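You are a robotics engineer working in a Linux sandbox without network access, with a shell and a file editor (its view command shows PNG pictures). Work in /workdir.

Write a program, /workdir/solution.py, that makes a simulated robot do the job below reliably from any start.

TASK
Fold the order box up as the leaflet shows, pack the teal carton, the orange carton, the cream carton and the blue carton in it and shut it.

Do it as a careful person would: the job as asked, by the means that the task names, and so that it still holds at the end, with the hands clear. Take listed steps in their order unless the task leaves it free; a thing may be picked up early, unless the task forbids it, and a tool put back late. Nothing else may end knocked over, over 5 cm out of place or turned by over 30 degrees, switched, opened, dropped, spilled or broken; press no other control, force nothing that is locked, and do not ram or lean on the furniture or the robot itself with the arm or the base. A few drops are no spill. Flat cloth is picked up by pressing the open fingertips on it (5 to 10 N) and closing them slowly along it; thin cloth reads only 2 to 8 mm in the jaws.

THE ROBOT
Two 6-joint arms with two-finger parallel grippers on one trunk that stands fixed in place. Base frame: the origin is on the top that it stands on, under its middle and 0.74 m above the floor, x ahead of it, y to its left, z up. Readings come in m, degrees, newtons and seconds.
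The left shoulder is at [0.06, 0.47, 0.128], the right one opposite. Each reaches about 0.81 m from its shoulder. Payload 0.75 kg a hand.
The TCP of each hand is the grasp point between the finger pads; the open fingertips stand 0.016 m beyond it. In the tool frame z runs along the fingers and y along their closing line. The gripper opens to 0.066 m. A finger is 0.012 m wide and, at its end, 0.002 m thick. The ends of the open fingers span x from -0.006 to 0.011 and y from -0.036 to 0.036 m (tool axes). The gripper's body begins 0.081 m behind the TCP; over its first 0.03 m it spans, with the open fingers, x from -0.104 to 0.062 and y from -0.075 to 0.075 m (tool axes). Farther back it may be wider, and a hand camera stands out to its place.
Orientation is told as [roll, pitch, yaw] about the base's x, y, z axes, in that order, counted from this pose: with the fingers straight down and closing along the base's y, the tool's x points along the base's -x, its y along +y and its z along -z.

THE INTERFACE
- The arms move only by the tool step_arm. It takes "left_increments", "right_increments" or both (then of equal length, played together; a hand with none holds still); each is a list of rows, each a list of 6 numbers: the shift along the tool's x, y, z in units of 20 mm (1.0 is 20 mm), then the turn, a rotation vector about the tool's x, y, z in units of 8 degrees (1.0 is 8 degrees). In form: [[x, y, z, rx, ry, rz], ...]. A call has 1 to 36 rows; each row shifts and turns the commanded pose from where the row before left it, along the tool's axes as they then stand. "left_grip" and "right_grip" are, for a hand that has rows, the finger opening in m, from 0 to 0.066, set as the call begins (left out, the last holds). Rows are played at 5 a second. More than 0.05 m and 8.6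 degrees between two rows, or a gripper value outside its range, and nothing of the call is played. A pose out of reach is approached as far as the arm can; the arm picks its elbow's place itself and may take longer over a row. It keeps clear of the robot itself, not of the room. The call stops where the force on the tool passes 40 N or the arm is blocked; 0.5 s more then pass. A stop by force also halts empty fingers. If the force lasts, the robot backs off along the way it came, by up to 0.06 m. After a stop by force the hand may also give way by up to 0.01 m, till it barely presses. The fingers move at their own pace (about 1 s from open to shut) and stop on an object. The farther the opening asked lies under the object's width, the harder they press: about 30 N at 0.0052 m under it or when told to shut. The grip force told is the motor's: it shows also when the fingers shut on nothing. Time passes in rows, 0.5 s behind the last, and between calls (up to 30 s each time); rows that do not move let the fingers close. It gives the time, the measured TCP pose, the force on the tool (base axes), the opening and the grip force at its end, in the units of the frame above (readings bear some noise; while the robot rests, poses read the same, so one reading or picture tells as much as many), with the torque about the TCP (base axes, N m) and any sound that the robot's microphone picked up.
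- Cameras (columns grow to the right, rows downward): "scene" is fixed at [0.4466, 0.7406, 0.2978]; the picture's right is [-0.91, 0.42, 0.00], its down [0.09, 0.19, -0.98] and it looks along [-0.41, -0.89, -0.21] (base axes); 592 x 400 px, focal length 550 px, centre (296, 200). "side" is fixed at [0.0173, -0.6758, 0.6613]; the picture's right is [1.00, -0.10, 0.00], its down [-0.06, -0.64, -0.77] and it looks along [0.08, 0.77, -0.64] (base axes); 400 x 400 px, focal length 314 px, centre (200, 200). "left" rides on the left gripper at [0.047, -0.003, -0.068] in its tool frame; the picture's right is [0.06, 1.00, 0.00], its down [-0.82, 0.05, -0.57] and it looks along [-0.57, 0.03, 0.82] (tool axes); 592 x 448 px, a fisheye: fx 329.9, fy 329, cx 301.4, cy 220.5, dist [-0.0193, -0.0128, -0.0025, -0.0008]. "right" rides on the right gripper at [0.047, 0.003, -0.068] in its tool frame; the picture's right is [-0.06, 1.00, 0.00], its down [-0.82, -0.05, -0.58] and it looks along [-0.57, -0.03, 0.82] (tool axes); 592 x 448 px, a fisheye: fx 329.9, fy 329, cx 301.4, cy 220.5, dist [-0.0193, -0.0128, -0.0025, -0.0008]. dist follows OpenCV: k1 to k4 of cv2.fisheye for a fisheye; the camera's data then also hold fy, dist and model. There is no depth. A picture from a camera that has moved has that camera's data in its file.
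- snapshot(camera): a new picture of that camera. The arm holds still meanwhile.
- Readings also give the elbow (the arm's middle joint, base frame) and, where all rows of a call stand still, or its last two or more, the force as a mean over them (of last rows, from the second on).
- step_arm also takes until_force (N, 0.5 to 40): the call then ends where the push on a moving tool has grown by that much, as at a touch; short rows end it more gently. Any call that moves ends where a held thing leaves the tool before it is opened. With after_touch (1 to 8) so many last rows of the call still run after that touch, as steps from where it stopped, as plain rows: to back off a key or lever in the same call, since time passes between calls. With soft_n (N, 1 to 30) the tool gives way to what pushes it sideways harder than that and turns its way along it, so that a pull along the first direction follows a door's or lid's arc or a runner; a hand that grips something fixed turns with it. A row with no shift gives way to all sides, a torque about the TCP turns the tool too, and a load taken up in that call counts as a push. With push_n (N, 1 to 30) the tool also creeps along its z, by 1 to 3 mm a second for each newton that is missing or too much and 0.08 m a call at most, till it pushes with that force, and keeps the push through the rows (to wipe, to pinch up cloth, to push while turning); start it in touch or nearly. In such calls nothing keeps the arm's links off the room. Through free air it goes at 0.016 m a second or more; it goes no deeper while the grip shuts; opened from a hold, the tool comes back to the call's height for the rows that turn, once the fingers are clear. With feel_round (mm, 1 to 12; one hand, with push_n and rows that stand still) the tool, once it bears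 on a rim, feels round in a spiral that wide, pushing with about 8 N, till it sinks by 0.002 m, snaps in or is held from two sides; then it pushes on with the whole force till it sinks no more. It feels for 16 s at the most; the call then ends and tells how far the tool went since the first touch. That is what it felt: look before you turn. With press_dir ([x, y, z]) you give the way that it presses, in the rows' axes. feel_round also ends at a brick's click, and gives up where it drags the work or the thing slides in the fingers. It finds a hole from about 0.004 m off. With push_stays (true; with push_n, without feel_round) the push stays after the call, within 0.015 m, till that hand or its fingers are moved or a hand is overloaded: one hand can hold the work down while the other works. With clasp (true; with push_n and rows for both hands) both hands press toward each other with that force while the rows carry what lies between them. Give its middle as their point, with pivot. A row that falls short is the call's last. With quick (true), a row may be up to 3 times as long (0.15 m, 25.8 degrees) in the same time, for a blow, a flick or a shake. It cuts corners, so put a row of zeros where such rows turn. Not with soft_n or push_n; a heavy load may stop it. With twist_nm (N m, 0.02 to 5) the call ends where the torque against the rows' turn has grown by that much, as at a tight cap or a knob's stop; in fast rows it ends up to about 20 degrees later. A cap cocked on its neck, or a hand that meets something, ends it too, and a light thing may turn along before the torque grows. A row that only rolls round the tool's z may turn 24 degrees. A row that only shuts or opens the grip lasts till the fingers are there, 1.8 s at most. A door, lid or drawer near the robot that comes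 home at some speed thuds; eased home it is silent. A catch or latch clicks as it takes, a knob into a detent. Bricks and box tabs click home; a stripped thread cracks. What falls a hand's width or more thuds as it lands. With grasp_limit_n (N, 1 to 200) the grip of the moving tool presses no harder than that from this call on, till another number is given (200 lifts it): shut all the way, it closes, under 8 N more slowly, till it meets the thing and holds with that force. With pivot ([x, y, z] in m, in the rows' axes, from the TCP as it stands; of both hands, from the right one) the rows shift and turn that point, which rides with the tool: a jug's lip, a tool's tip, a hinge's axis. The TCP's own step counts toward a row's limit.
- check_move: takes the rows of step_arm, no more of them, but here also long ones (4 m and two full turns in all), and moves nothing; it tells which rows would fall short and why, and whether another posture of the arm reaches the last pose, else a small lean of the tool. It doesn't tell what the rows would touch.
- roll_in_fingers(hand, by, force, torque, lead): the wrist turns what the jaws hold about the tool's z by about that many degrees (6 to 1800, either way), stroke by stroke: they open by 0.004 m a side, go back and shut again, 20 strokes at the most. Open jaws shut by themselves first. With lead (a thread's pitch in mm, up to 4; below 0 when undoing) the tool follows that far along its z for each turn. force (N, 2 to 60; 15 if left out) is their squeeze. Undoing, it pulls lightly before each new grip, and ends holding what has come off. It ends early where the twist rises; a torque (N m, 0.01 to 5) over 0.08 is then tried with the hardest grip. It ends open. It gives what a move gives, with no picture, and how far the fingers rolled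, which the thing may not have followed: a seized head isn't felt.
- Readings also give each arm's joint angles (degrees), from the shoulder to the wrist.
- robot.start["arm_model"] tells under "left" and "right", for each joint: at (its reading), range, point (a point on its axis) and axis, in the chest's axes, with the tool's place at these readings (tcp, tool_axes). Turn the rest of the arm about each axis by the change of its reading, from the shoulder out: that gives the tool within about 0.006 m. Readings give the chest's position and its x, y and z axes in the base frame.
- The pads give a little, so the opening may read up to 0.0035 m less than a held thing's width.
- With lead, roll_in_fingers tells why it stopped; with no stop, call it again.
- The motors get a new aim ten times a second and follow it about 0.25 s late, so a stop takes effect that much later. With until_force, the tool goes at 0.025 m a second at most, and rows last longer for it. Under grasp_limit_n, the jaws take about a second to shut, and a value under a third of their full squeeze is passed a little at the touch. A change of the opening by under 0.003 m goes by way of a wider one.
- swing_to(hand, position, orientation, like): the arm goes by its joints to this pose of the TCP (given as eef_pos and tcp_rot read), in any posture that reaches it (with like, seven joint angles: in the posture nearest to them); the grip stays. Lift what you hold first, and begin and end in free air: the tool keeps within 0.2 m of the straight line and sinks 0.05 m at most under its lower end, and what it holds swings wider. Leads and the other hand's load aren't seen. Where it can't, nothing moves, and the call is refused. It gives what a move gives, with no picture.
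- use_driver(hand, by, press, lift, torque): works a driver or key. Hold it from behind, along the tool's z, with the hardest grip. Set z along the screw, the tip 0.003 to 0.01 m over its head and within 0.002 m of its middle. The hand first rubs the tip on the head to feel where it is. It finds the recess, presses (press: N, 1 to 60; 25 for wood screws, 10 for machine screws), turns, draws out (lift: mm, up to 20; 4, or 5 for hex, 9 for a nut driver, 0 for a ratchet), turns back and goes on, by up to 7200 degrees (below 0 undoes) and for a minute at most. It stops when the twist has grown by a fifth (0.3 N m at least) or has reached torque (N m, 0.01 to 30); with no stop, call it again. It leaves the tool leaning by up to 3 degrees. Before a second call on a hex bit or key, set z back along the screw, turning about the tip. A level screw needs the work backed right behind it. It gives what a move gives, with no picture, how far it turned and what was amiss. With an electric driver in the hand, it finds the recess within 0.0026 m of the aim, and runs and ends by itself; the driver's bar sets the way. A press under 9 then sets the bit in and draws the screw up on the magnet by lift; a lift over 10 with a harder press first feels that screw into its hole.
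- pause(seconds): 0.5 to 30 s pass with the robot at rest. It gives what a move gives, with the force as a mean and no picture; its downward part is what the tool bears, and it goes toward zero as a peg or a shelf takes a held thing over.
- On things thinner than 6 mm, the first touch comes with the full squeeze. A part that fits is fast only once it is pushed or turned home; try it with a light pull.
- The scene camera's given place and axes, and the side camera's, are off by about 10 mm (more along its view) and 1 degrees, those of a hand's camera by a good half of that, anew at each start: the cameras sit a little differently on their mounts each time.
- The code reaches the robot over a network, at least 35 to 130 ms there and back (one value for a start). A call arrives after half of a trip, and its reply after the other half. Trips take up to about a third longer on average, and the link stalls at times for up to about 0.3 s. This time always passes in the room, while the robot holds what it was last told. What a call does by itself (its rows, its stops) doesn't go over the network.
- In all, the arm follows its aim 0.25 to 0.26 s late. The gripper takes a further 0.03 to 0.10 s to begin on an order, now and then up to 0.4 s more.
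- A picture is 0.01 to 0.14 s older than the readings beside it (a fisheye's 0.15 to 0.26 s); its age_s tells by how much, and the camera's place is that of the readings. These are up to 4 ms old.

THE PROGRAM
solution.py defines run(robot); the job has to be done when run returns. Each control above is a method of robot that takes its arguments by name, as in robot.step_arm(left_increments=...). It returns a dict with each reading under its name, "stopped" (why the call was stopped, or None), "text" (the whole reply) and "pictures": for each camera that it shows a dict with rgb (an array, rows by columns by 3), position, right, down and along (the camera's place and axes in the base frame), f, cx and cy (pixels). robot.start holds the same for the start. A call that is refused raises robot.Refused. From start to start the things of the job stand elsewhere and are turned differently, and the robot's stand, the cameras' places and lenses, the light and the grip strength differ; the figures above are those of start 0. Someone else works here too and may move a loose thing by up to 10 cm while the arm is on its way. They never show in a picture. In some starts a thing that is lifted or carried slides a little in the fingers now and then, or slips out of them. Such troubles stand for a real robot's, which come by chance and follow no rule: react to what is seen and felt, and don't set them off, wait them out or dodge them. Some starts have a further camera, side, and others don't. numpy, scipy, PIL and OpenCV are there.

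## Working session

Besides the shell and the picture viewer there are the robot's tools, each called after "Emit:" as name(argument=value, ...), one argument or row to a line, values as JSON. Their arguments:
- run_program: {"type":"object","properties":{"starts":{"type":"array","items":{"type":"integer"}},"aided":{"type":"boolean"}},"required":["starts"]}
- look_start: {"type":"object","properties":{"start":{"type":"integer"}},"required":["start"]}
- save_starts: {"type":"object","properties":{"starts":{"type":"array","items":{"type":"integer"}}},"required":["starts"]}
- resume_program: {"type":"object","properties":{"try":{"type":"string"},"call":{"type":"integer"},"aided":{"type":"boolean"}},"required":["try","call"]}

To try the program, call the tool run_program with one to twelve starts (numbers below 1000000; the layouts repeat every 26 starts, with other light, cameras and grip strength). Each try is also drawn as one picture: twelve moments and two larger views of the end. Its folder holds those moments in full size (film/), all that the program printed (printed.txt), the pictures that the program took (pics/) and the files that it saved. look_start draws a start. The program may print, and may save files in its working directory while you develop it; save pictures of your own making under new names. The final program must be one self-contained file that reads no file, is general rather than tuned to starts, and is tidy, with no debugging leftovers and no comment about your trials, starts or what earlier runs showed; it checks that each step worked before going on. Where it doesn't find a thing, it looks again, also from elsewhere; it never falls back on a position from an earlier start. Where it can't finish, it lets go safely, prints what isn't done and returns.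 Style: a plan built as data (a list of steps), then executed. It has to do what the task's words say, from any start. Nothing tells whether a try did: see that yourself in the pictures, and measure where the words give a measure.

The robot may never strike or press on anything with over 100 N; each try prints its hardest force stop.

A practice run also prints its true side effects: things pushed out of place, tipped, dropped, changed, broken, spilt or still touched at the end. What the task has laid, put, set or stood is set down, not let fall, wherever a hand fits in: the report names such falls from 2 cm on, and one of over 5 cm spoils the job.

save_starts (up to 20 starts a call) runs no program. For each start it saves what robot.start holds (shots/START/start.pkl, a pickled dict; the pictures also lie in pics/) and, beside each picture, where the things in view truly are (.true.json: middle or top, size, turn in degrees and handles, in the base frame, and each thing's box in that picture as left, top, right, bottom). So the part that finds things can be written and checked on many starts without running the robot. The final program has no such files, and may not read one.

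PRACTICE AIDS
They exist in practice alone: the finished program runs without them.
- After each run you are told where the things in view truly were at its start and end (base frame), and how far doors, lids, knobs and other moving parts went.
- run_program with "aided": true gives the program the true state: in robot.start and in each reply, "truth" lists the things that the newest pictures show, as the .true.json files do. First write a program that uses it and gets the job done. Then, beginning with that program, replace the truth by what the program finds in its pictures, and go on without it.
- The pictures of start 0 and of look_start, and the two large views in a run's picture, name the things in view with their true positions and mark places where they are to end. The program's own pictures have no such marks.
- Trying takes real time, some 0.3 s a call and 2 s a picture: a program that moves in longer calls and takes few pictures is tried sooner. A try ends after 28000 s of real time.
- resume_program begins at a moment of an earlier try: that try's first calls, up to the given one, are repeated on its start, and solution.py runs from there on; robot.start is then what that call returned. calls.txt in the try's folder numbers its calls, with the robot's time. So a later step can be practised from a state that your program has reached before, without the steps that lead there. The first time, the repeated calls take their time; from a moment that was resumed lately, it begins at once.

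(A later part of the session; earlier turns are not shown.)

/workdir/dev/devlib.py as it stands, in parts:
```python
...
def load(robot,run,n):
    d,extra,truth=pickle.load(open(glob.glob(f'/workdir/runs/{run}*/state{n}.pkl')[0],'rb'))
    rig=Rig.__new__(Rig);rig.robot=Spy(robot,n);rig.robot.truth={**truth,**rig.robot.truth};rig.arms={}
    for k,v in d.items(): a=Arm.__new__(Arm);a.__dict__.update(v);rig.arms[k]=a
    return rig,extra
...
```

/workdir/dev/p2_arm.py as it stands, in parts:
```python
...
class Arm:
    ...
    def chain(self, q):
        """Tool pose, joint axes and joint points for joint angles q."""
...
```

```bash
cd /workdir; cat dev/x_fold.py dev/coll.py dev/devlib.py dev/survey0.py; cat solution.py
```

```text
CREASE_TORQUE = 1.6  # N m per m of crease
def crease_frame(box, name, along=0.0):
    _, point, axis, _ = PANELS[name]
    inward = np.cross(axis, UP)
    return box @ Pose(point * [1, 1, 0] + np.abs(axis) * along, np.c_[inward, np.cross(UP, inward), UP])

def finger(frame, x, z, lean, spin, width=0.0, push=(0, 0), skew=0.0, y=0.0):
    R = hand_rot(skew, lean, spin)
    return frame @ Pose(np.array([x, y, z]) + R[:, 1] * np.sign(spin) * width / 2, R, (push[0], 0, push[1]))

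def on_arc(angle, radius, below):
    c, s = np.cos(np.radians(angle)), np.sin(np.radians(angle))
    return -radius * c - below * s, CARD / 2 + radius * s - below * c

def arc_force(angle, along, across):
    c, s = np.cos(np.radians(angle)), np.sin(np.radians(angle))
    return along * c + across * s, -along * s + across * c

class X:
    def __init__(s,rig,box,off=None): s.rig,s.box=rig,box;s.L,s.R=rig.arms['left'],rig.arms['right'];s.off=off
    def go(s,tag,paths,**k):
        r=s.rig.move(paths,**k);report(s.rig,tag,s.box,paths);return r
    def wait(s,t): s.rig.take(s.rig.robot.pause(seconds=t));print('  wait',s.rig.robot.ang())
    def P(s,u,v,z,hd,ln=0,sp=0,f=0): return (s.box@Pose([u,v,z],hand_rot(hd,ln,sp))).pressing(f)
    def over(s,aims,z=.09,grip=None):
        s.rig.move({a:[Pose([*a.goal.p[:2],max(z,a.goal.p[2])],a.goal.R),Pose([*p.p[:2],max(z,p.p[2])],p.R),p] for a,p in aims.items()},grip=grip,pace=.025)
    def press(s,a,p,f=15):
        s.rig.move({a:[p.shifted([0,0,.006])]},pace=.01);s.go('hold',{a:[p.pressing(f)]},pace=.003)
    def track(s):
        s.box=s.rig.robot.box()@s.off
    def crack(s,a,h,C,L,spin,G=8,goal=32,lever=None,T=5):
        lever=lever or L;W=min(L-.004,.06)
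        F=lambda x,z,push=(0,0),t=0:finger(C,x,z,8-t,spin,W,push)
        low=lambda:(C.inv()@(a.tip@np.array([0,-np.sign(spin)*a.width/2,0])))
        s.rig.move({a:[F(-L-.005,.012),F(-L-.005,.006)]},grip={a:W},pace=.01)
        s.rig.move({a:[F(-L-.005,-.001,(0,-1))]},pace=.003);z0=low()[2];N=2*G
        s.rig.move({a:[F(-L-.005+.005*k/4,z0,(N*k/4,-3-N*.3*k/4)) for k in (1,2,3,4)]},pace=.002)
        o=f'crack z0={z0*1e3:.1f} g{a.squeeze}'
        for _ in range(3):
            if a.squeeze>G-1.5: break
            N+=min(6,2*(G-a.squeeze));s.rig.move({a:[F(-L,z0,(N,-3-.3*N))]});o+=f' g{a.squeeze}'
        x0,_,z0=low()+[L,0,0];o+=f' x0={x0*1e3:.1f}';t=-4;best=now=0
        for _ in range(14):
            t+=4;x,z=on_arc(t,L,.0015);aim=now+4
            if not s.rig.move({a:[F(x+x0,z+z0,arc_force(aim,N,T*min(1,aim/12)),min(20,now+2))]},pace=.002): break
            now=np.degrees(np.arcsin(np.clip((low()[2]-z0)/L,0,1)));o+=f' |{now:.0f} g{a.squeeze}'
            if a.squeeze<2: break
            best=now;N+=np.clip(2*(G-a.squeeze),-3,4)
            if now>goal: break
        x,z=on_arc(best,L,.0015)
        s.rig.move({a:[F(x+x0,z+z0,t=min(20,best)),F(-L-.014,z+z0+.004)]},pace=.006)
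        print(o,f'N{N:.0f}',s.rig.robot.ang());return best
    def ear(s,a,su,sv,hd,W=.062,z=.034,hold=5,shut=.012):
        # inner finger path, in mm from the ear's hinge: a inward, b along the side
        def F(i,b,zz=z,w=W): return s.P(su*(.0965-i+w/2),sv*(.0683-b),zz,hd,0,0)
        s.over({a:F(-.028,-.036,.075)},z=.1,grip={a:W})
        s.go('down',{a:[F(-.028,-.036)]},pace=.01)
        s.go('ear',{a:[F(.012,-.036),F(.03,-.026),F(.04,-.005),F(.04,.026)]},pace=.008)
        s.go('shut',{a:[F(.008,.026,w=shut)]},grip={a:shut},pace=.003)
        s.wait(hold)
        s.go('open',{a:[F(.04,.026),F(.04,.026,.075)]},grip={a:W},pace=.008)
    def fold(s,a,C,L,spin,top,skew=0,hold=10,tq=.18,W=.055,r=None,lean=45,back=45):
        F=lambda x,z,push=(0,0),ln=lean:finger(C,x,z,ln,spin,W,push,skew)
        r=r or L-.011
        s.rig.move({a:[F(-L-.012,.02),F(-L-.008,.003)]},grip={a:W},pace=.01)
        s.go('scoop',{a:[F(-L+.005,.003)]},pace=.004)
        if not s.go('fold',{a:[F(*on_arc(t,np.interp(t,[20,55],[L-.006,r]),np.interp(t,[10,50],[.005,.002])),arc_force(t,0,tq/r)) for t in np.linspace(14,top,12)]},pace=.006): raise Trouble('fold')
        if hold: s.wait(hold)
        s.go('back',{a:[F(*on_arc(t,r,.002)) for t in np.linspace(top,back,5)[1:]]},pace=.012)

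_mv=Rig.move
def _strict(rig,*a,**k):
    if not _mv(rig,*a,**k) and not k.get('until_force'): report(rig,'STOP');raise Trouble('stopped')
    return True
Rig.move=_strict
from scipy.spatial import cKDTree
def _brick(lo,hi,lo2=None,hi2=None,h=(0,1),d=6):
    lo,hi=np.array(lo,float),np.array(hi,float);lo2=lo if lo2 is None else np.array(lo2,float);hi2=hi if hi2 is None else np.array(hi2,float)
    P=[];hs=np.linspace(h[0],h[1],int((h[1]-h[0])/d)+2)
    for i,z in enumerate(hs):
        t=(z-h[0])/(h[1]-h[0]);a=lo+(lo2-lo)*t;b=hi+(hi2-hi)*t
        xs=np.linspace(a[0],b[0],int((b[0]-a[0])/d)+2);ys=np.linspace(a[1],b[1],int((b[1]-a[1])/d)+2)
        for x in xs:
            for y in ys:
                if i in(0,len(hs)-1) or x in(xs[0],xs[-1]) or y in(ys[0],ys[-1]): P.append((x,y,-z))
    return np.array(P)/1000
_F=np.vstack([_brick((-5,0),(5,1.5),(-32,6),(23,27),(0,65),3),_brick((-32,6),(23,27),(-22,8),(15,27),(65,90))])
_B=np.vstack([_brick((-30,-75),(16,75),h=(90,117)),_brick((-45,-16),(28,16),h=(100,150)),_brick((-127,-27),(-45,27),h=(110,157)),_brick((15,-11),(60,11),h=(80,110)),_brick((-33,-33),(33,33),h=(150,245),d=10)])
def hand_points(tip,w,arm=None,q=None):
    f=_F+[0,w/2,0];P=tip@np.vstack([f,f*[1,-1,1],_B])
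    if arm is not None:
        pts=arm.chain(q)[2];a,b=pts[2],pts[4];ax=(b-a)/np.linalg.norm(b-a);e1=np.cross(ax,UP);e1/=np.linalg.norm(e1);e2=np.cross(ax,e1)
        P=np.vstack([P,[a+(b-a)*t+.033*(np.cos(k)*e1+np.sin(k)*e2) for t in np.linspace(0,1,25) for k in np.arange(0,6.28,.6)]])
    return P
def mast_gap(P):
    foot=np.maximum(np.hypot(P[:,0],P[:,1])-.046,P[:,2]-.09)
    a=np.array([0,0,.09]);ax=np.array([-.37,0,.93]);t=np.maximum((P-a)@ax,0)
    return min(foot.min(),(np.linalg.norm(P-a-t[:,None]*ax,axis=1)-.022).min())
def panel_gaps(P,box,angles):
    out={}
    for n,T in panel_poses(angles).items():
        l=(box@T).inv()@P;o=PANELS[n][3];l=l[np.abs(l[:,2]-.0015)<.02]
        l=l[np.all((l[:,:2]>o.min(0)-.02)&(l[:,:2]<o.max(0)+.02),1)]
        if not len(l): continue
        d=np.full(len(l),np.inf);ins=np.zeros(len(l),bool)
        for a,b in zip(o,np.roll(o,-1,0)):
            t=np.clip((l[:,:2]-a)@(b-a)/((b-a)@(b-a)),0,1);d=np.minimum(d,np.linalg.norm(l[:,:2]-a-t[:,None]*(b-a),axis=1))
            if a[1]!=b[1]: ins^=((a[1]>l[:,1])!=(b[1]>l[:,1]))&(l[:,0]<a[0]+(l[:,1]-a[1])/(b[1]-a[1])*(b[0]-a[0]))
        out[n]=np.hypot(np.where(ins,0,d),np.maximum(np.abs(l[:,2]-.0015)-.0015,0)).min()
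    return out
def draw(hands,box,angles,scale=1.3,size=420,centre=(0,.03,.1)):
    ims=[];B=box.inv()
    for a,b in((0,1),(0,2),(1,2)):
        im=np.full((size,size+80,3),255,np.uint8)
        px=lambda P:np.round(np.c_[size/2+40+(P[:,a]-centre[a])*1e3*scale*(.7 if b==1 else 1),size/2-(P[:,b]-centre[b])*1e3*scale*(.7 if b==1 else 1)]).astype(np.int32)
        for P,c in zip(hands,((255,140,100),(100,140,255))):
            for x,y in px(B@P):
                if 0<=x<size+80 and 0<=y<size: im[y,x]=c
        for n,T in panel_poses(angles).items():
            o=PANELS[n][3];cv2.polylines(im,[px(T@np.c_[o,o[:,0]*0+.0015])],True,(0,0,0))
        ims.append(im)
    return np.hstack(ims)
import glob,pickle,time,sys,os
for _f in sorted(glob.glob('/workdir/dev/p[0-9]*_*.py')): exec(compile(open(_f).read(),_f,'exec'))
np.set_printoptions(precision=2,suppress=True,linewidth=200)
class Spy:
    """wraps robot: counts calls, keeps truth"""
    def __init__(s,robot,n=0):
        s.robot=robot;s.start=robot.start;s.Refused=robot.Refused;s.n=n;s.truth={};s.take(robot.start);s.last=robot.start
    def take(s,r):
        s.fresh=set()
        for t in r.get('truth') or []: n=t['name'].replace('order box ','');s.truth[n]=t;s.fresh.add(n)
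    def __getattr__(s,name):
        def f(**k):
            r=getattr(s.robot,name)(**k);s.n+=1
            if name!='check_move': s.take(r)
            if name not in('snapshot','check_move'): s.last=r
            x=[l for l in r['text'].split('\n') if not l.startswith(('left_','right_','t:','chest','left joints','right joints','stops so far','taken'))]
            if x and name!='check_move': print('  !!',s.n,x)
            return r
        return f
    def box(s):
        t=s.truth['order box'];return on_table(t['centre'][0],t['centre'][1],t['yaw'])
    def ang(s):
        t=s.truth.get('order box')
        if not t: return ''
        return f"box {t['centre']} {t['yaw']} t{t['tilt']} "+' '.join(''.join(w[0] for w in n.split())+f"={t['now']:.0f}"+('' if n in s.fresh else '?') for n,t in s.truth.items() if abs(t.get('now',0))>.7)
def report(rig,tag,box=None,arms=None):
    o=[]
    for a in arms or rig.arms.values():
        B=(box or Pose([0,0,0])).inv()
        o.append(f"{a.name[0]} at{np.round((B@a.tip.p)*1e3).astype(int)} e{np.round(B.R@(a.tip.p-a.goal.p)*1e3,1)} F{np.round(B.R@a.force).astype(int)} w{a.width*1e3:.1f} g{a.squeeze:.1f}")
    print(rig.robot.n,tag,' | '.join(o),rig.robot.ang())
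def dump(rig,extra=None):
    pickle.dump(({n:a.__dict__ for n,a in rig.arms.items()},extra,rig.robot.truth),open(f'state{rig.robot.n}.pkl','wb'));print('STATE',rig.robot.n)
def load(robot,run,n):
    d,extra,truth=pickle.load(open(glob.glob(f'/workdir/runs/{run}*/state{n}.pkl')[0],'rb'))
    rig=Rig.__new__(Rig);rig.robot=Spy(robot,n);rig.robot.truth={**truth,**rig.robot.truth};rig.arms={}
    for k,v in d.items(): a=Arm.__new__(Arm);a.__dict__.update(v);rig.arms[k]=a
    return rig,extra
exec(open('/workdir/dev/coll.py').read())
_play=Rig.play
def _checked(rig,plans,grip,options):
    worst=[1,1,1]
    n=len(next(iter(plans.values())))
    for i in sorted(set(range(0,n,3))|{n-1}):
        P=[hand_points(*((plans[a][i][0],grip.get(a,a.width),a,plans[a][i][1]) if a in plans else (a.goal,a.width,a,a.q_goal))) for a in rig.arms.values()]
        worst=np.minimum(worst,[cKDTree(P[0][::2]).query(P[1][::2],distance_upper_bound=.03)[0].min(),min(mast_gap(p) for p in P),min(p[2*len(_F):,2].min() for p in P)])
    if min(worst[0]-.012,worst[1]-.015,worst[2]-.012)<0: print('  ?? gaps hands/mast/table',np.round(worst*1e3))
    return _play(rig,plans,grip,options)
Rig.play=_checked
def survey(rig):
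    L,R=rig.arms['left'],rig.arms['right'];arms=[L,R]
    t=time.process_time()
    for a in arms: rig.sync(a)
    rig.move({L:[Pose([.2,.25,.22],hand_rot(-90))],R:[Pose([.2,-.25,.22],hand_rot(90))]},pace=.03)
    views=[View(rig.picture(a.name),a) for a in arms]
    for a in arms:a.learn_trailing()
    box=find_blank(views);print('blank',box.p*1e3,box.yaw,rig.robot.ang(),time.process_time()-t)
    S=[];tips={a:[] for a in arms}
    def add(v):
        f=fit_flat(v,box);tp=fingertips_in_camera(v)
        if tp is not None: tips[v.arm].append(tp)
        if f: S.append((v,0,*f))
        else: print('no fit',getattr(v,'share',0))
    for v in views: add(v)
    cal=lambda:calibrate(arms,S,{a:np.median(tips[a],0) for a in arms if tips[a]},[box])
    (box,),res=cal()
    for (u,v,z,hd,ln,sp) in [(.15,.05,.1,0,0,0),(.17,.03,.06,0,30,0),(.16,.04,.1,0,30,70),(.15,0,.1,0,0,-50),(.16,.08,.1,0,30,-70),(.15,.1,.12,0,-10,40)]:
        P={}
        for a in arms:
            s=np.sign((box.inv()@a.points[0])[0]);P[a]=[box@Pose([s*u,v,z],hand_rot(90+90*s+hd*s,ln,sp*s))]
        rig.move(P,pace=.03);report(rig,'cal',box)
        for a in arms: a.learn_trailing();add(View(rig.picture(a.name),a))
    (box,),res=cal()
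    print('blank',box.p*1e3,box.yaw,np.abs(res).max(1),np.array([s[0].share for s in S]),time.process_time()-t)
    for a in arms: print(np.degrees(a.errors[:6]),a.errors[6:9]*1e3,np.degrees(a.errors[9:]),'\n fr',np.degrees(a.friction),np.degrees(a.bias),np.std(tips[a],0)*1e3)
    return box
import sys; sys.path.insert(0,'/workdir/dev')
import devlib; from devlib import *
exec(open('/workdir/dev/x_fold.py').read())
def run(robot):
    rig,box=load(robot,'018_start24',23);x=X(rig,box,rig.robot.box().inv()@box);L,R=x.L,x.R
    for name,a,h,spin,skew,hp in (('left side',L,R,-90,-10,(0,0,.0045,180+30,45,0)),('right side',R,L,90,25,(-.01,0,.0045,-70,40,0))):
        x.track();C=crease_frame(x.box,name);hp=x.P(*hp)
        x.over({a:finger(C,-.054,.03,8,spin,.044),h:hp.shifted([0,0,.03])},grip={a:.044,h:0})
        x.press(h,hp,20)
        for _ in range(3):
            best=x.crack(a,h,C,.048,spin);x.track();C=crease_frame(x.box,name)
            if best>24: break
        x.fold(a,C,.048,spin,132,skew,hold=10)
        x.go('up',{a:[a.goal.shifted(C.R@[-.02,0,0]),a.goal.shifted(C.R@[-.02,0,.06])],h:[h.goal.pressing(0),h.goal.pressing(0).shifted([0,0,.07])]})
    dump(rig,(x.box,x.off))
    for su,a,h,hp in ((-1,L,R,(.05,.19,.004,-160,30,0)),(1,R,L,(-.05,.19,.004,-20,20,0))):
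        x.track();hp=x.P(*hp)
        x.over({h:hp.shifted([0,0,.03]),a:x.P(su*.15,-.09,.1,-90)},z=.1,grip={h:.06,a:.062})
        x.press(h,hp,15)
        for sv in (-1,1):
            x.track();x.ear(a,su,sv,-90)
        x.go('up',{a:[a.goal.shifted([0,0,.03])],h:[h.goal.pressing(0),h.goal.pressing(0).shifted([0,0,.09])]})
    dump(rig,(x.box,x.off))
```

View /workdir/start0/pics/000_scene.png

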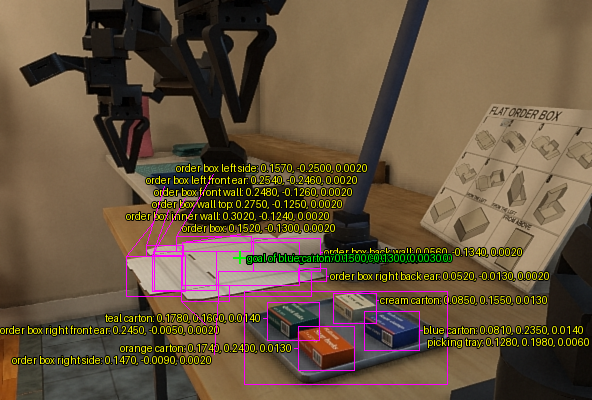

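View /workdir/start0/pics/000_side.png

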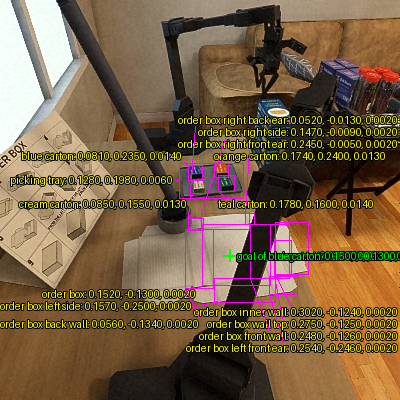

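```bash
cd /workdir; ls runs tmp; ls runs/031_start24 runs/031_start24/film; cat runs/031_start24/printed.txt | tail -60; cat dev/layouts.py dev/tops.py dev/mont.py; python3 -c "
import json;d=json.load(open('shots/24/pics/000_scene.true.json'));print(json.dumps(d)[:5000])"
```

```text
runs:
003_start2
004_start2
005_start2
006_start0
006_start2
007_start2
008_start2
009_start2
010_start2
011_start2
012_start2
013_start2
014_start2
015_start2
016_start2
017_start2
018_start24
019_start24
020_start24
021_start24
022_start24
023_start24
024_start24
025_start24
026_start24
027_start24
028_start24
029_start24
030_start24
031_start24

tmp:
a.png
a.py
b.png
cal.py
fit0.py
fit1.py
geo.py
mosaic.png
pnp.pkl
poses.pkl
scene0.png
scene18.png
scene27.png
scene9.png
side0.png
runs/031_start24:
calls.txt
film
film.png
pics
printed.txt
solution.py

runs/031_start24/film:
00_28s.png
01_33s.png
02_39s.png
03_44s.png
04_51s.png
05_60s.png
06_81s.png
07_88s.png
08_93s.png
09_99s.png
10_107s.png
11_107s.png
26 hold r at[2 2 6] e[1.8 2.3 1.9] F[10  1 24] w0.0 g23.8 box [0.165, 0.116, 0.002] -100.0 t0 
crack z0=1.2 g4.0 g6.7 x0=1.3 |0 g8.6 |1 g8.4 |5 g6.6 |10 g9.0 |13 g8.7 |18 g8.2 |21 g8.1 |23 g8.0 |29 g8.5 |34 g0.0 N18 box [0.165, 0.116, 0.002] -100.0 t0 ls=9
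43 scoop l at[-120   -2   22] e[ 0.8  1.  -0.9] F[-7 -6  5] w54.9 g0.0 box [0.165, 0.116, 0.002] -100.0 t0 ls=10
44 fold l at[-55  -2  47] e[-0.5  1.2 -2.6] F[-11  -5   6] w55.3 g0.5 box [0.165, 0.116, 0.002] -100.0 t0 lbe=-1 ls=135 lfe=-1
  wait box [0.165, 0.116, 0.002] -100.0 t0 lbe=-5 ls=137 lfe=-5
46 back l at[-105   -3   44] e[ 0.1  0.4 -1.6] F[2 1 5] w55.0 g0.1 box [0.165, 0.116, 0.002] -100.0 t0 lbe=-1 ls=81 lfe=-1
47 up l at[-125   -1  104] e[-0.1  2.6 -1.6] F[ 0 -1 -6] w55.0 g0.1 | r at[-1  4 70] e[-1.1  3.9 -4.3] F[-1 -1 -6] w0.0 g23.6 box [0.165, 0.117, 0.002] -100.0 t0 lbe=-1 ls=81 lfe=-1
50 hold l at[-10   0   6] e[ 0.3 -0.2  1.2] F[-3  2 28] w0.0 g25.5 box [0.165, 0.117, 0.002] -100.0 t0 lbe=-1 ls=81 lfe=-1
crack z0=-0.1 g7.2 x0=0.4 |0 g7.9 |3 g8.7 |9 g8.0 |13 g8.2 |15 g8.3 |23 g8.2 |23 g7.5 |28 g8.4 |30 g8.3 |39 g0.0 N13 box [0.166, 0.117, 0.001] -100.0 t0 lbe=-1 ls=81 lfe=-1 rs=12
66 scoop r at[123  -6  23] e[1.  2.1 0.1] F[10 -1  1] w54.6 g0.3 box [0.166, 0.117, 0.001] -100.0 t0 lbe=-1 ls=81 lfe=-1 rs=12
  !! 67 ['stopped in row 15 (right hand): the force on the tool passed its limit at 40 N (the readings are from after the stop); the commanded pose is now the measured one']
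67 STOP l at[162 129   6] e[0. 0. 0.] F[0 3 2] w0.0 g25.2 | r at[136  15  38] e[0. 0. 0.] F[ 0  0 -2] w57.8 g2.0 box [0.165, 0.119, 0.002] -100.0 t0 lbe=-1 ls=81 lfe=-1 rs=40 rfe=-3
Traceback (most recent call last):
  File "solution.py", line 13, in run
    x.fold(a,C,.048,spin,132,skew,hold=10)
    ~~~~~~^^^^^^^^^^^^^^^^^^^^^^^^^^^^^^^^
  File "<string>", line 67, in fold
  File "<string>", line 22, in go
  File "<string>", line 73, in _strict
devlib.Trouble: stopped
import sys,json,glob; sys.path.insert(0,'/workdir/dev')
from devlib import *
def truth(n):
    T={}
    for f in glob.glob(f'/workdir/shots/{n}/pics/*.true.json'):
        d=json.load(open(f))
        for t in (d if isinstance(d,list) else d.get('things',d)): T[t['name']]=t
    return T
if __name__=='__main__':
    tiles=[]
    for n in range(26):
        T=truth(n);im=np.full((300,260,3),255,np.uint8)
        px=lambda p:np.round(np.c_[130-np.asarray(p)[:,1]*260,200-np.asarray(p)[:,0]*260]).astype(np.int32)
        b=T['order box'];B=on_table(*b['centre'][:2],b['yaw'])
        for *_,o in PANELS.values(): cv2.polylines(im,[px(B@np.c_[o,o[:,0]*0])],True,(0,0,0))
        s=f"{n} box {b['centre'][:2]} {b['yaw']}"
        for k,t in T.items():
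            if k.startswith('order box'): continue
            if 'size' in t and 'centre' in t:
                P=on_table(*t['centre'][:2],t.get('yaw',0));c=np.array([[-1,-1,0],[1,-1,0],[1,1,0],[-1,1,0]])*np.array(t['size'])/2
                cv2.polylines(im,[px(P@c)],True,(200,0,0))
                if 'carton' not in k: s+=f" | {k} {t['centre'][:2]} {t.get('yaw')}"
        for c,r in(((0,0),.046),((.06,.47),.12),((.06,-.47),.12)): cv2.circle(im,tuple(int(v) for v in px([c])[0]),int(r*260),(0,0,255))
        cv2.putText(im,str(n),(5,15),0,.5,(0,0,0));cv2.rectangle(im,(0,0),(259,299),(200,200,200));tiles.append(im);print(s)
    tiles+=[tiles[0]*0]*2
    cv2.imwrite('/workdir/tmp/a.png',np.vstack([np.hstack(tiles[i:i+7]) for i in range(0,28,7)]))
import sys,json,glob,pickle; sys.path.insert(0,'/workdir/dev')
from layouts import *
def top(pic,xs,ys):
    G=np.stack([*np.meshgrid(xs,ys,indexing='ij'),np.zeros((len(xs),len(ys)))],-1)-np.array(pic['position'])
    c=G@np.array([pic['right'],pic['down'],pic['along']]).T
    px=(c[...,:2]/np.maximum(c[...,2:],1e-3)*pic['f']+[pic['cx'],pic['cy']]).astype(np.float32)
    return cv2.remap(np.asarray(pic['rgb'])[...,::-1].copy(),px[...,0],px[...,1],cv2.INTER_LINEAR)
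xs=np.arange(.7,-.4,-.004);ys=np.arange(.5,-.5,-.004);tiles=[]
for n in map(int,sys.argv[2:]):
    S=pickle.load(open(f'/workdir/shots/{n}/start.pkl','rb'));P=S['pictures']
    if sys.argv[1] not in P: continue
    im=top(P[sys.argv[1]],xs,ys)
    for x in np.arange(-.3,.7,.1): r=int((.7-x)/.004);im[r,::6]=(0,255,255);cv2.putText(im,f'{x:.1f}',(0,r),0,.3,(0,255,255))
    im[::6,125]=(0,255,255)
    cv2.putText(im,str(n),(200,15),0,.5,(0,255,0));tiles.append(im)
print(len(tiles))
while len(tiles)%6: tiles.append(tiles[0]*0)
cv2.imwrite('/workdir/tmp/a.png',np.vstack([np.hstack(tiles[i:i+6]) for i in range(0,len(tiles),6)]))
import sys,glob,cv2,numpy as np
# mont.py run cols sel...   sel: python slice over non-start pictures
run=glob.glob(f'/workdir/runs/{sys.argv[1]}*')[0];cols=int(sys.argv[2]);f=[x for x in sorted(glob.glob(run+'/pics/*.png'),key=lambda x:int(x.split('/')[-1].split('_')[0])) if '/000_' not in x]
sel=sys.argv[3] if len(sys.argv)>3 else ':'
f=[f[int(i)] for i in sel.split(',')] if ':' not in sel else eval(f'f[{sel}]')
sc=float(sys.argv[4]) if len(sys.argv)>4 else 1
g=[]
for x in f:
    im=cv2.imread(x)
    if 'left' in x.split('/')[-1] or 'right' in x.split('/')[-1]: im=im[::-1,::-1]
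    c=np.zeros((448,592,3),np.uint8);c[:im.shape[0],:im.shape[1]]=im;c=cv2.resize(c,None,fx=sc,fy=sc,interpolation=cv2.INTER_AREA if sc<1 else cv2.INTER_CUBIC);cv2.putText(c,x.split('/')[-1][:-4],(5,15),0,.5,(0,255,255));g.append(c)
while len(g)%cols: g.append(g[0]*0)
cv2.imwrite('/workdir/tmp/a.png',np.vstack([np.hstack(g[i:i+cols]) for i in range(0,len(g),cols)]));print(len(f))
{"time_s": 0.0, "things": [{"name": "order box", "centre": [0.165, 0.116, 0.002], "size": [0.193, 0.143, 0.003], "yaw": -100.0, "tilt": 0, "foot_top_z": [0.0, 0.003], "box": [147, 227, 251, 274]}, {"name": "teal carton", "centre": [0.073, -0.147, 0.014], "size": [0.058, 0.042, 0.02], "yaw": -93.0, "tilt": 0, "foot_top_z": [0.004, 0.024], "box": [239, 288, 280, 320]}, {"name": "order box inside", "top": [0.167, 0.116, 0.003], "size": [0.166, 0.106], "yaw": -100.0}, {"name": "orange carton", "centre": [0.064, -0.226, 0.013], "size": [0.062, 0.04, 0.018], "yaw": -99.0, "tilt": 0, "foot_top_z": [0.004, 0.022], "box": [271, 307, 315, 342]}, {"name": "cream carton", "centre": [0.165, -0.157, 0.013], "size": [0.05, 0.036, 0.018], "yaw": -99.0, "tilt": 0, "foot_top_z": [0.004, 0.022], "box": [281, 273, 313, 297]}, {"name": "blue carton", "centre": [0.156, -0.237, 0.014], "size": [0.054, 0.04, 0.02], "yaw": -93.0, "tilt": 0, "foot_top_z": [0.004, 0.024], "box": [311, 286, 349, 316]}, {"name": "order box left back ear", "centre": [0.28, 0.218, 0.002], "handles": [[0.298, 0.205, 0.002]], "moves": "turns", "axis": [-0.17, -0.98, 0.0], "pivot": [0.253, 0.224, 0.002], "now": 0.0, "shut_open": [90.0, 0.0], "box": [192, 217, 220, 227]}, {"name": "order box left lid wing", "centre": [0.37, 0.191, 0.002], "handles": [[0.384, 0.203, 0.002]], "moves": "turns", "axis": [0.98, -0.17, 0.0], "pivot": [0.364, 0.174, 0.002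], "now": 0.0, "shut_open": [90.0, 0.0], "box": [221, 207, 261, 221]}, {"name": "order box left side", "centre": [0.186, 0.235, 0.002], "moves": "turns", "axis": [0.98, -0.17, 0.0], "pivot": [0.182, 0.211, 0.002], "now": 0.0, "shut_open": [90.0, 0.0], "box": [138, 221, 200, 243]}, {"name": "order box left front ear", "centre": [0.09, 0.252, 0.002], "handles": [[0.066, 0.246, 0.002]], "moves": "turns", "axis": [0.17, 0.98, 0.0], "pivot": [0.119, 0.247, 0.002], "now": -0.0, "shut_open": [90.0, 0.0], "box": [115, 237, 147, 252]}, {"name": "order box lid", "centre": [0.348, 0.084, 0.002], "moves": "turns", "axis": [-0.17, -0.98, 0.0], "pivot": [0.283, 0.095, 0.002], "now": 0.0, "shut_open": [90.0, 0.0], "box": [221, 209, 311, 247]}, {"name": "order box back wall", "centre": [0.259, 0.099, 0.002], "moves": "turns", "axis": [-0.17, -0.98, 0.0], "pivot": [0.235, 0.104, 0.002], "now": -0.0, "shut_open": [90.0, 0.0], "box": [203, 221, 269, 255]}]}
```

```bash
cd /workdir; python3 dev/layouts.py; python3 -c "
import cv2,glob
print(glob.glob('runs/00[3-8]*/pics/*.png')[:80])
"
```

```text
0 box [0.152, -0.13] 92.0 | picking tray [0.128, 0.198] 93.0
1 box [0.17, -0.095] 110.0 | picking tray [0.133, 0.196] 91.0
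2 box [0.154, 0.023] -84.0 | picking tray [0.126, -0.24] -95.0
3 box [0.163, 0.032] -84.0 | picking tray [0.127, -0.25] -90.0
4 box [0.14, -0.13] 87.0 | picking tray [0.13, 0.217] 92.0
5 box [0.164, -0.141] 111.0 | picking tray [0.153, 0.209] 72.0
6 box [0.188, 0.041] -106.0 | picking tray [0.126, -0.209] -97.0
7 box [0.135, 0.042] -90.0 | picking tray [0.114, -0.247] -96.0
8 box [0.153, -0.128] 76.0 | picking tray [0.127, 0.192] 90.0
9 box [0.136, 0.029] -89.0
10 box [0.177, 0.067] -64.0 | picking tray [0.109, -0.271] -91.0
11 box [0.152, 0.035] -78.0
12 box [0.148, -0.087] 84.0 | picking tray [0.146, 0.204] 74.0
13 box [0.158, -0.134] 99.0 | picking tray [0.15, 0.193] 79.0
14 box [0.153, 0.02] -81.0 | picking tray [0.128, -0.249] -88.0
15 box [0.189, 0.057] -104.0 | picking tray [0.119, -0.252] -101.0
16 box [0.172, -0.137] 108.0 | picking tray [0.128, 0.214] 94.0
17 box [0.163, -0.058] 92.0 | picking tray [0.134, 0.193] 82.0
18 box [0.106, 0.151] -87.0 | picking tray [0.124, -0.188] -100.0
19 box [0.121, 0.146] -88.0 | picking tray [0.059, -0.202] -105.0
20 box [0.134, -0.085] 90.0 | picking tray [0.132, 0.196] 68.0
21 box [0.156, -0.092] 92.0 | picking tray [0.142, 0.216] 88.0
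22 box [0.185, 0.025] -119.0 | picking tray [0.119, -0.245] -86.0
23 box [0.147, -0.063] 94.0 | picking tray [0.131, 0.197] 91.0
24 box [0.165, 0.116] -100.0
25 box [0.182, -0.095] 103.0 | picking tray [0.137, 0.194] 81.0
['runs/006_start2/pics/002_left.png', 'runs/006_start2/pics/024_left.png', 'runs/006_start2/pics/000_scene.png', 'runs/006_start2/pics/003_right.png', 'runs/006_start2/pics/018_right.png', 'runs/006_start2/pics/000_left.png', 'runs/006_start2/pics/020_left.png', 'runs/006_start2/pics/021_right.png', 'runs/006_start2/pics/013_left.png', 'runs/006_start2/pics/006_left.png', 'runs/006_start2/pics/000_right.png', 'runs/006_start2/pics/017_left.png', 'runs/006_start2/pics/014_right.png', 'runs/006_start2/pics/007_right.png', 'runs/006_start2/pics/009_left.png', 'runs/006_start2/pics/010_right.png', 'runs/006_start2/pics/025_right.png', 'runs/006_start2/pics/000_side.png', 'runs/006_start0/pics/002_left.png', 'runs/006_start0/pics/024_left.png', 'runs/006_start0/pics/000_scene.png', 'runs/006_start0/pics/003_right.png', 'runs/006_start0/pics/018_right.png', 'runs/006_start0/pics/000_left.png', 'runs/006_start0/pics/020_left.png', 'runs/006_start0/pics/021_right.png', 'runs/006_start0/pics/013_left.png', 'runs/006_start0/pics/006_left.png', 'runs/006_start0/pics/000_right.png', 'runs/006_start0/pics/017_left.png', 'runs/006_start0/pics/014_right.png', 'runs/006_start0/pics/007_right.png', 'runs/006_start0/pics/009_left.png', 'runs/006_start0/pics/010_right.png', 'runs/006_start0/pics/025_right.png', 'runs/006_start0/pics/000_side.png', 'runs/007_start2/pics/026_right.png', 'runs/003_start2/pics/000_scene.png', 'runs/003_start2/pics/000_left.png', 'runs/003_start2/pics/000_right.png', 'runs/003_start2/pics/000_side.png', 'runs/004_start2/pics/000_scene.png', 'runs/004_start2/pics/000_left.png',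 'runs/004_start2/pics/018_side.png', 'runs/004_start2/pics/008_left.png', 'runs/004_start2/pics/011_left.png', 'runs/004_start2/pics/013_left.png', 'runs/004_start2/pics/006_left.png', 'runs/004_start2/pics/000_right.png', 'runs/004_start2/pics/017_scene.png', 'runs/004_start2/pics/016_left.png', 'runs/004_start2/pics/003_left.png', 'runs/004_start2/pics/000_side.png', 'runs/008_start2/pics/012_right.png', 'runs/008_start2/pics/048_left.png', 'runs/008_start2/pics/000_scene.png', 'runs/008_start2/pics/000_left.png', 'runs/008_start2/pics/008_left.png', 'runs/008_start2/pics/036_left.png', 'runs/008_start2/pics/015_left.png', 'runs/008_start2/pics/023_right.png', 'runs/008_start2/pics/011_left.png', 'runs/008_start2/pics/016_right.png', 'runs/008_start2/pics/000_right.png', 'runs/008_start2/pics/053_left.png', 'runs/008_start2/pics/009_right.png', 'runs/008_start2/pics/049_side.png', 'runs/008_start2/pics/019_left.png', 'runs/008_start2/pics/022_left.png', 'runs/008_start2/pics/006_right.png', 'runs/008_start2/pics/005_left.png', 'runs/008_start2/pics/027_right.png', 'runs/008_start2/pics/020_right.png', 'runs/008_start2/pics/026_left.png', 'runs/008_start2/pics/000_side.png', 'runs/005_start2/pics/056_right.png', 'runs/005_start2/pics/025_left.png', 'runs/005_start2/pics/095_right.png', 'runs/005_start2/pics/100_right.png', 'runs/005_start2/pics/062_right.png']
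```

View /workdir/tmp/a.png

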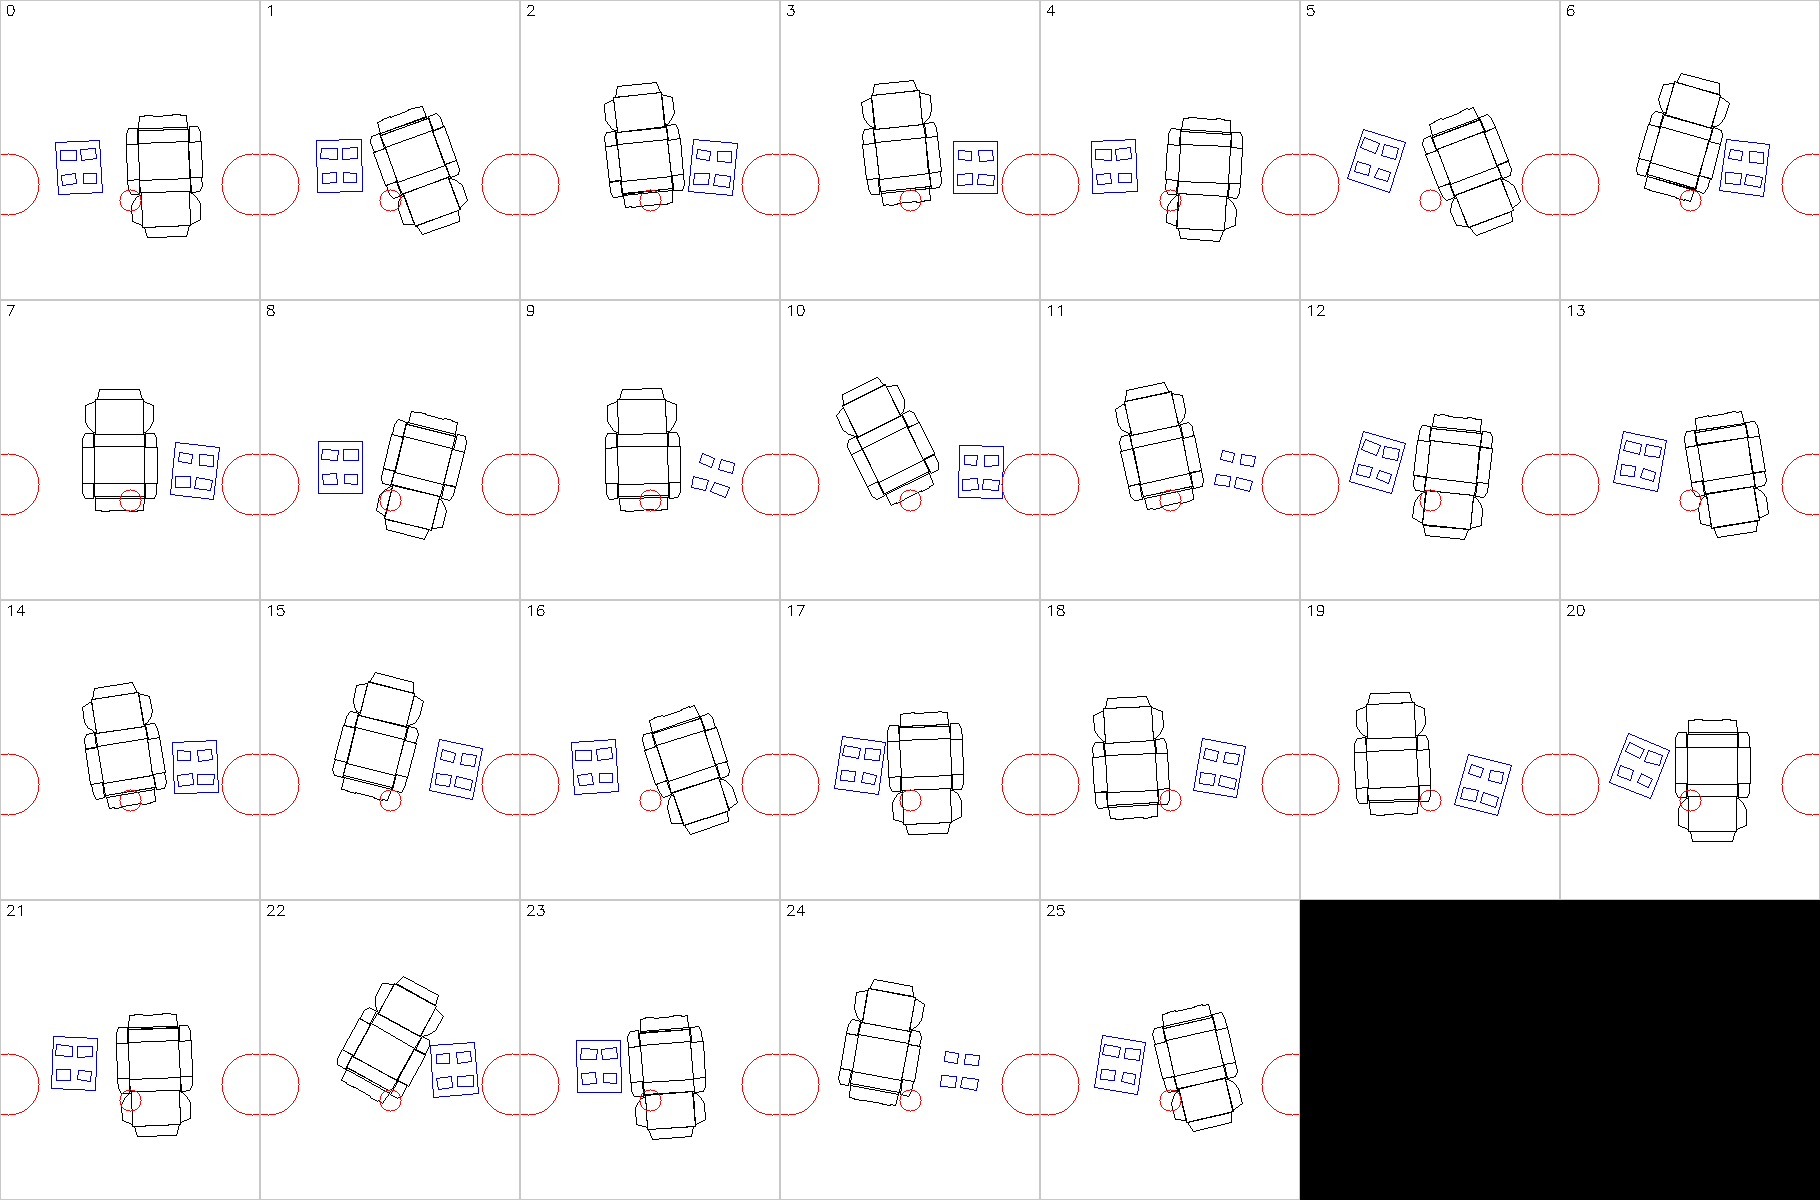

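```bash
cd /workdir; python3 dev/mont.py 004 3 : 1
```

```text
8
```

View /workdir/tmp/a.png

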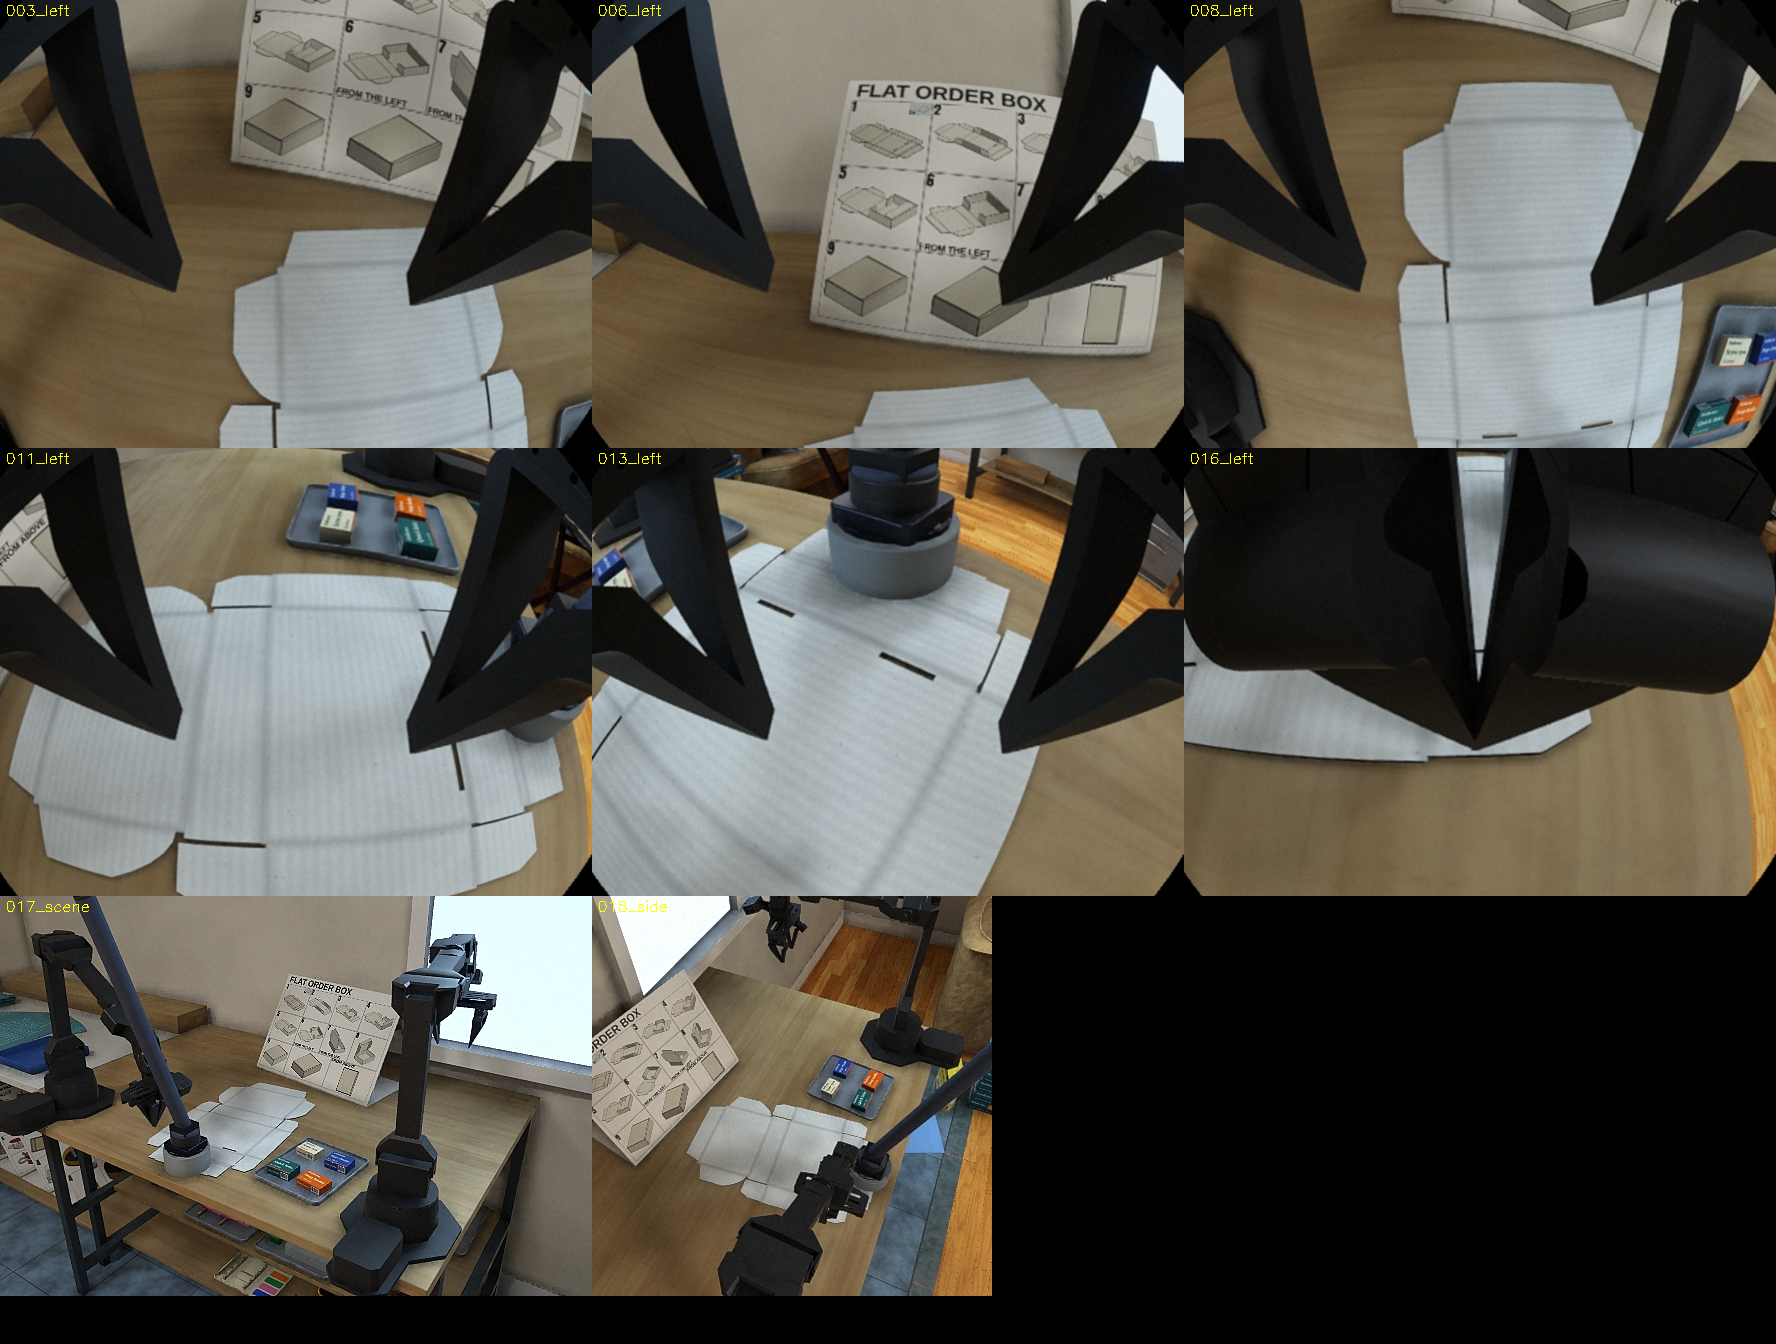

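```bash
cd /workdir
python3 - <<'E'
import sys,pickle; sys.path.insert(0,'dev')
from devlib import *
np.set_printoptions(precision=4)
for n in (24,0):
  S=pickle.load(open(f'shots/{n}/start.pkl','rb'))
  for h in HANDS:
    a=Arm(h,S);T,ax,pt=a.chain(np.zeros(6));print(h,T.p,'\n',T.R,'\n',np.c_[ax,pt],np.degrees(a.limits).T)
E
cat runs/018_start24/calls.txt | head -30 | cut -c1-150
```

```text
left [0.1197 0.47   0.9279] 
 [[ 1.      0.0008 -0.0009]
 [-0.0008  1.      0.    ]
 [ 0.0009 -0.      1.    ]] 
 [[ 0.      0.     -1.      0.0601  0.47    0.0801]
 [-0.      1.      0.      0.0601  0.47    0.1281]
 [-0.      1.     -0.      0.1197  0.47    0.4282]
 [-0.     -0.0001 -1.      0.1198  0.47    0.6282]
 [-0.      1.     -0.      0.1197  0.47    0.7282]
 [ 0.0001 -0.     -1.      0.1198  0.47    0.8329]] [[-172.5 -101.5    4.5 -172.5 -102.5 -172.5]
 [ 172.5   67.5  175.5  172.5  123.5  172.5]]
right [ 0.1195 -0.47    0.9278] 
 [[ 1.     -0.0007 -0.0008]
 [ 0.0007  1.      0.    ]
 [ 0.0008 -0.      1.    ]] 
 [[ 0.      0.      1.      0.0601 -0.47    0.0801]
 [ 0.0001  1.      0.      0.0601 -0.47    0.1281]
 [ 0.0001  1.     -0.      0.1197 -0.47    0.4281]
 [-0.      0.0001  1.      0.1196 -0.47    0.6281]
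 [ 0.0001  1.     -0.      0.1197 -0.47    0.7281]
 [-0.      0.      1.      0.1197 -0.47    0.8328]] [[-172.5 -101.5    4.5 -172.5 -102.5 -172.5]
 [ 172.5   67.5  175.5  172.5  123.5  172.5]]
left [0.1196 0.47   0.9275] 
 [[ 1.      0.0009 -0.0009]
 [-0.0009  1.      0.    ]
 [ 0.0009 -0.      1.    ]] 
 [[ 0.      0.     -1.      0.0601  0.47    0.0797]
 [ 0.0001  1.      0.      0.0601  0.47    0.1277]
 [ 0.0001  1.     -0.      0.1196  0.47    0.4278]
 [ 0.0001 -0.0001 -1.      0.1197  0.47    0.6278]
 [ 0.0001  1.     -0.0001  0.1197  0.4701  0.7278]
 [ 0.0001  0.     -1.      0.1197  0.47    0.8325]] [[-172.5 -101.5    4.5 -172.5 -102.5 -172.5]
 [ 172.5   67.5  175.5  172.5  123.5  172.5]]
right [ 0.1197 -0.47    0.9275] 
 [[ 1.     -0.0009 -0.0008]
 [ 0.0009  1.      0.    ]
 [ 0.0008 -0.      1.    ]] 
 [[ 0.      0.      1.      0.0601 -0.47    0.0797]
 [-0.      1.      0.      0.0601 -0.47    0.1277]
 [-0.      1.      0.      0.1196 -0.47    0.4278]
 [-0.      0.      1.      0.1197 -0.47    0.6277]
 [-0.0001  1.     -0.      0.1196 -0.47    0.7278]
 [ 0.     -0.      1.      0.1197 -0.47    0.8325]] [[-172.5 -101.5    4.5 -172.5 -102.5 -172.5]
 [ 172.5   67.5  175.5  172.5  123.5  172.5]]
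1 0.8 s swing_to
2 1.6 s swing_to
3 5.4 s step_arm
4 5.5 s snapshot
5 5.6 s snapshot
6 8.9 s step_arm
7 9.0 s snapshot
8 9.2 s snapshot
9 11.2 s step_arm
10 11.3 s snapshot
11 11.5 s snapshot
12 14.7 s step_arm
13 14.8 s snapshot
14 15.0 s snapshot
15 20.0 s step_arm
16 20.1 s snapshot
17 20.3 s snapshot
18 22.3 s step_arm
19 22.3 s snapshot
20 22.6 s snapshot
21 27.5 s step_arm
22 27.6 s snapshot
23 27.8 s snapshot
24 31.1 s step_arm
25 31.2 s check_move
26 31.2 s check_move
27 31.3 s check_move
28 31.4 s check_move
29 31.4 s check_move
30 31.5 s check_move
```

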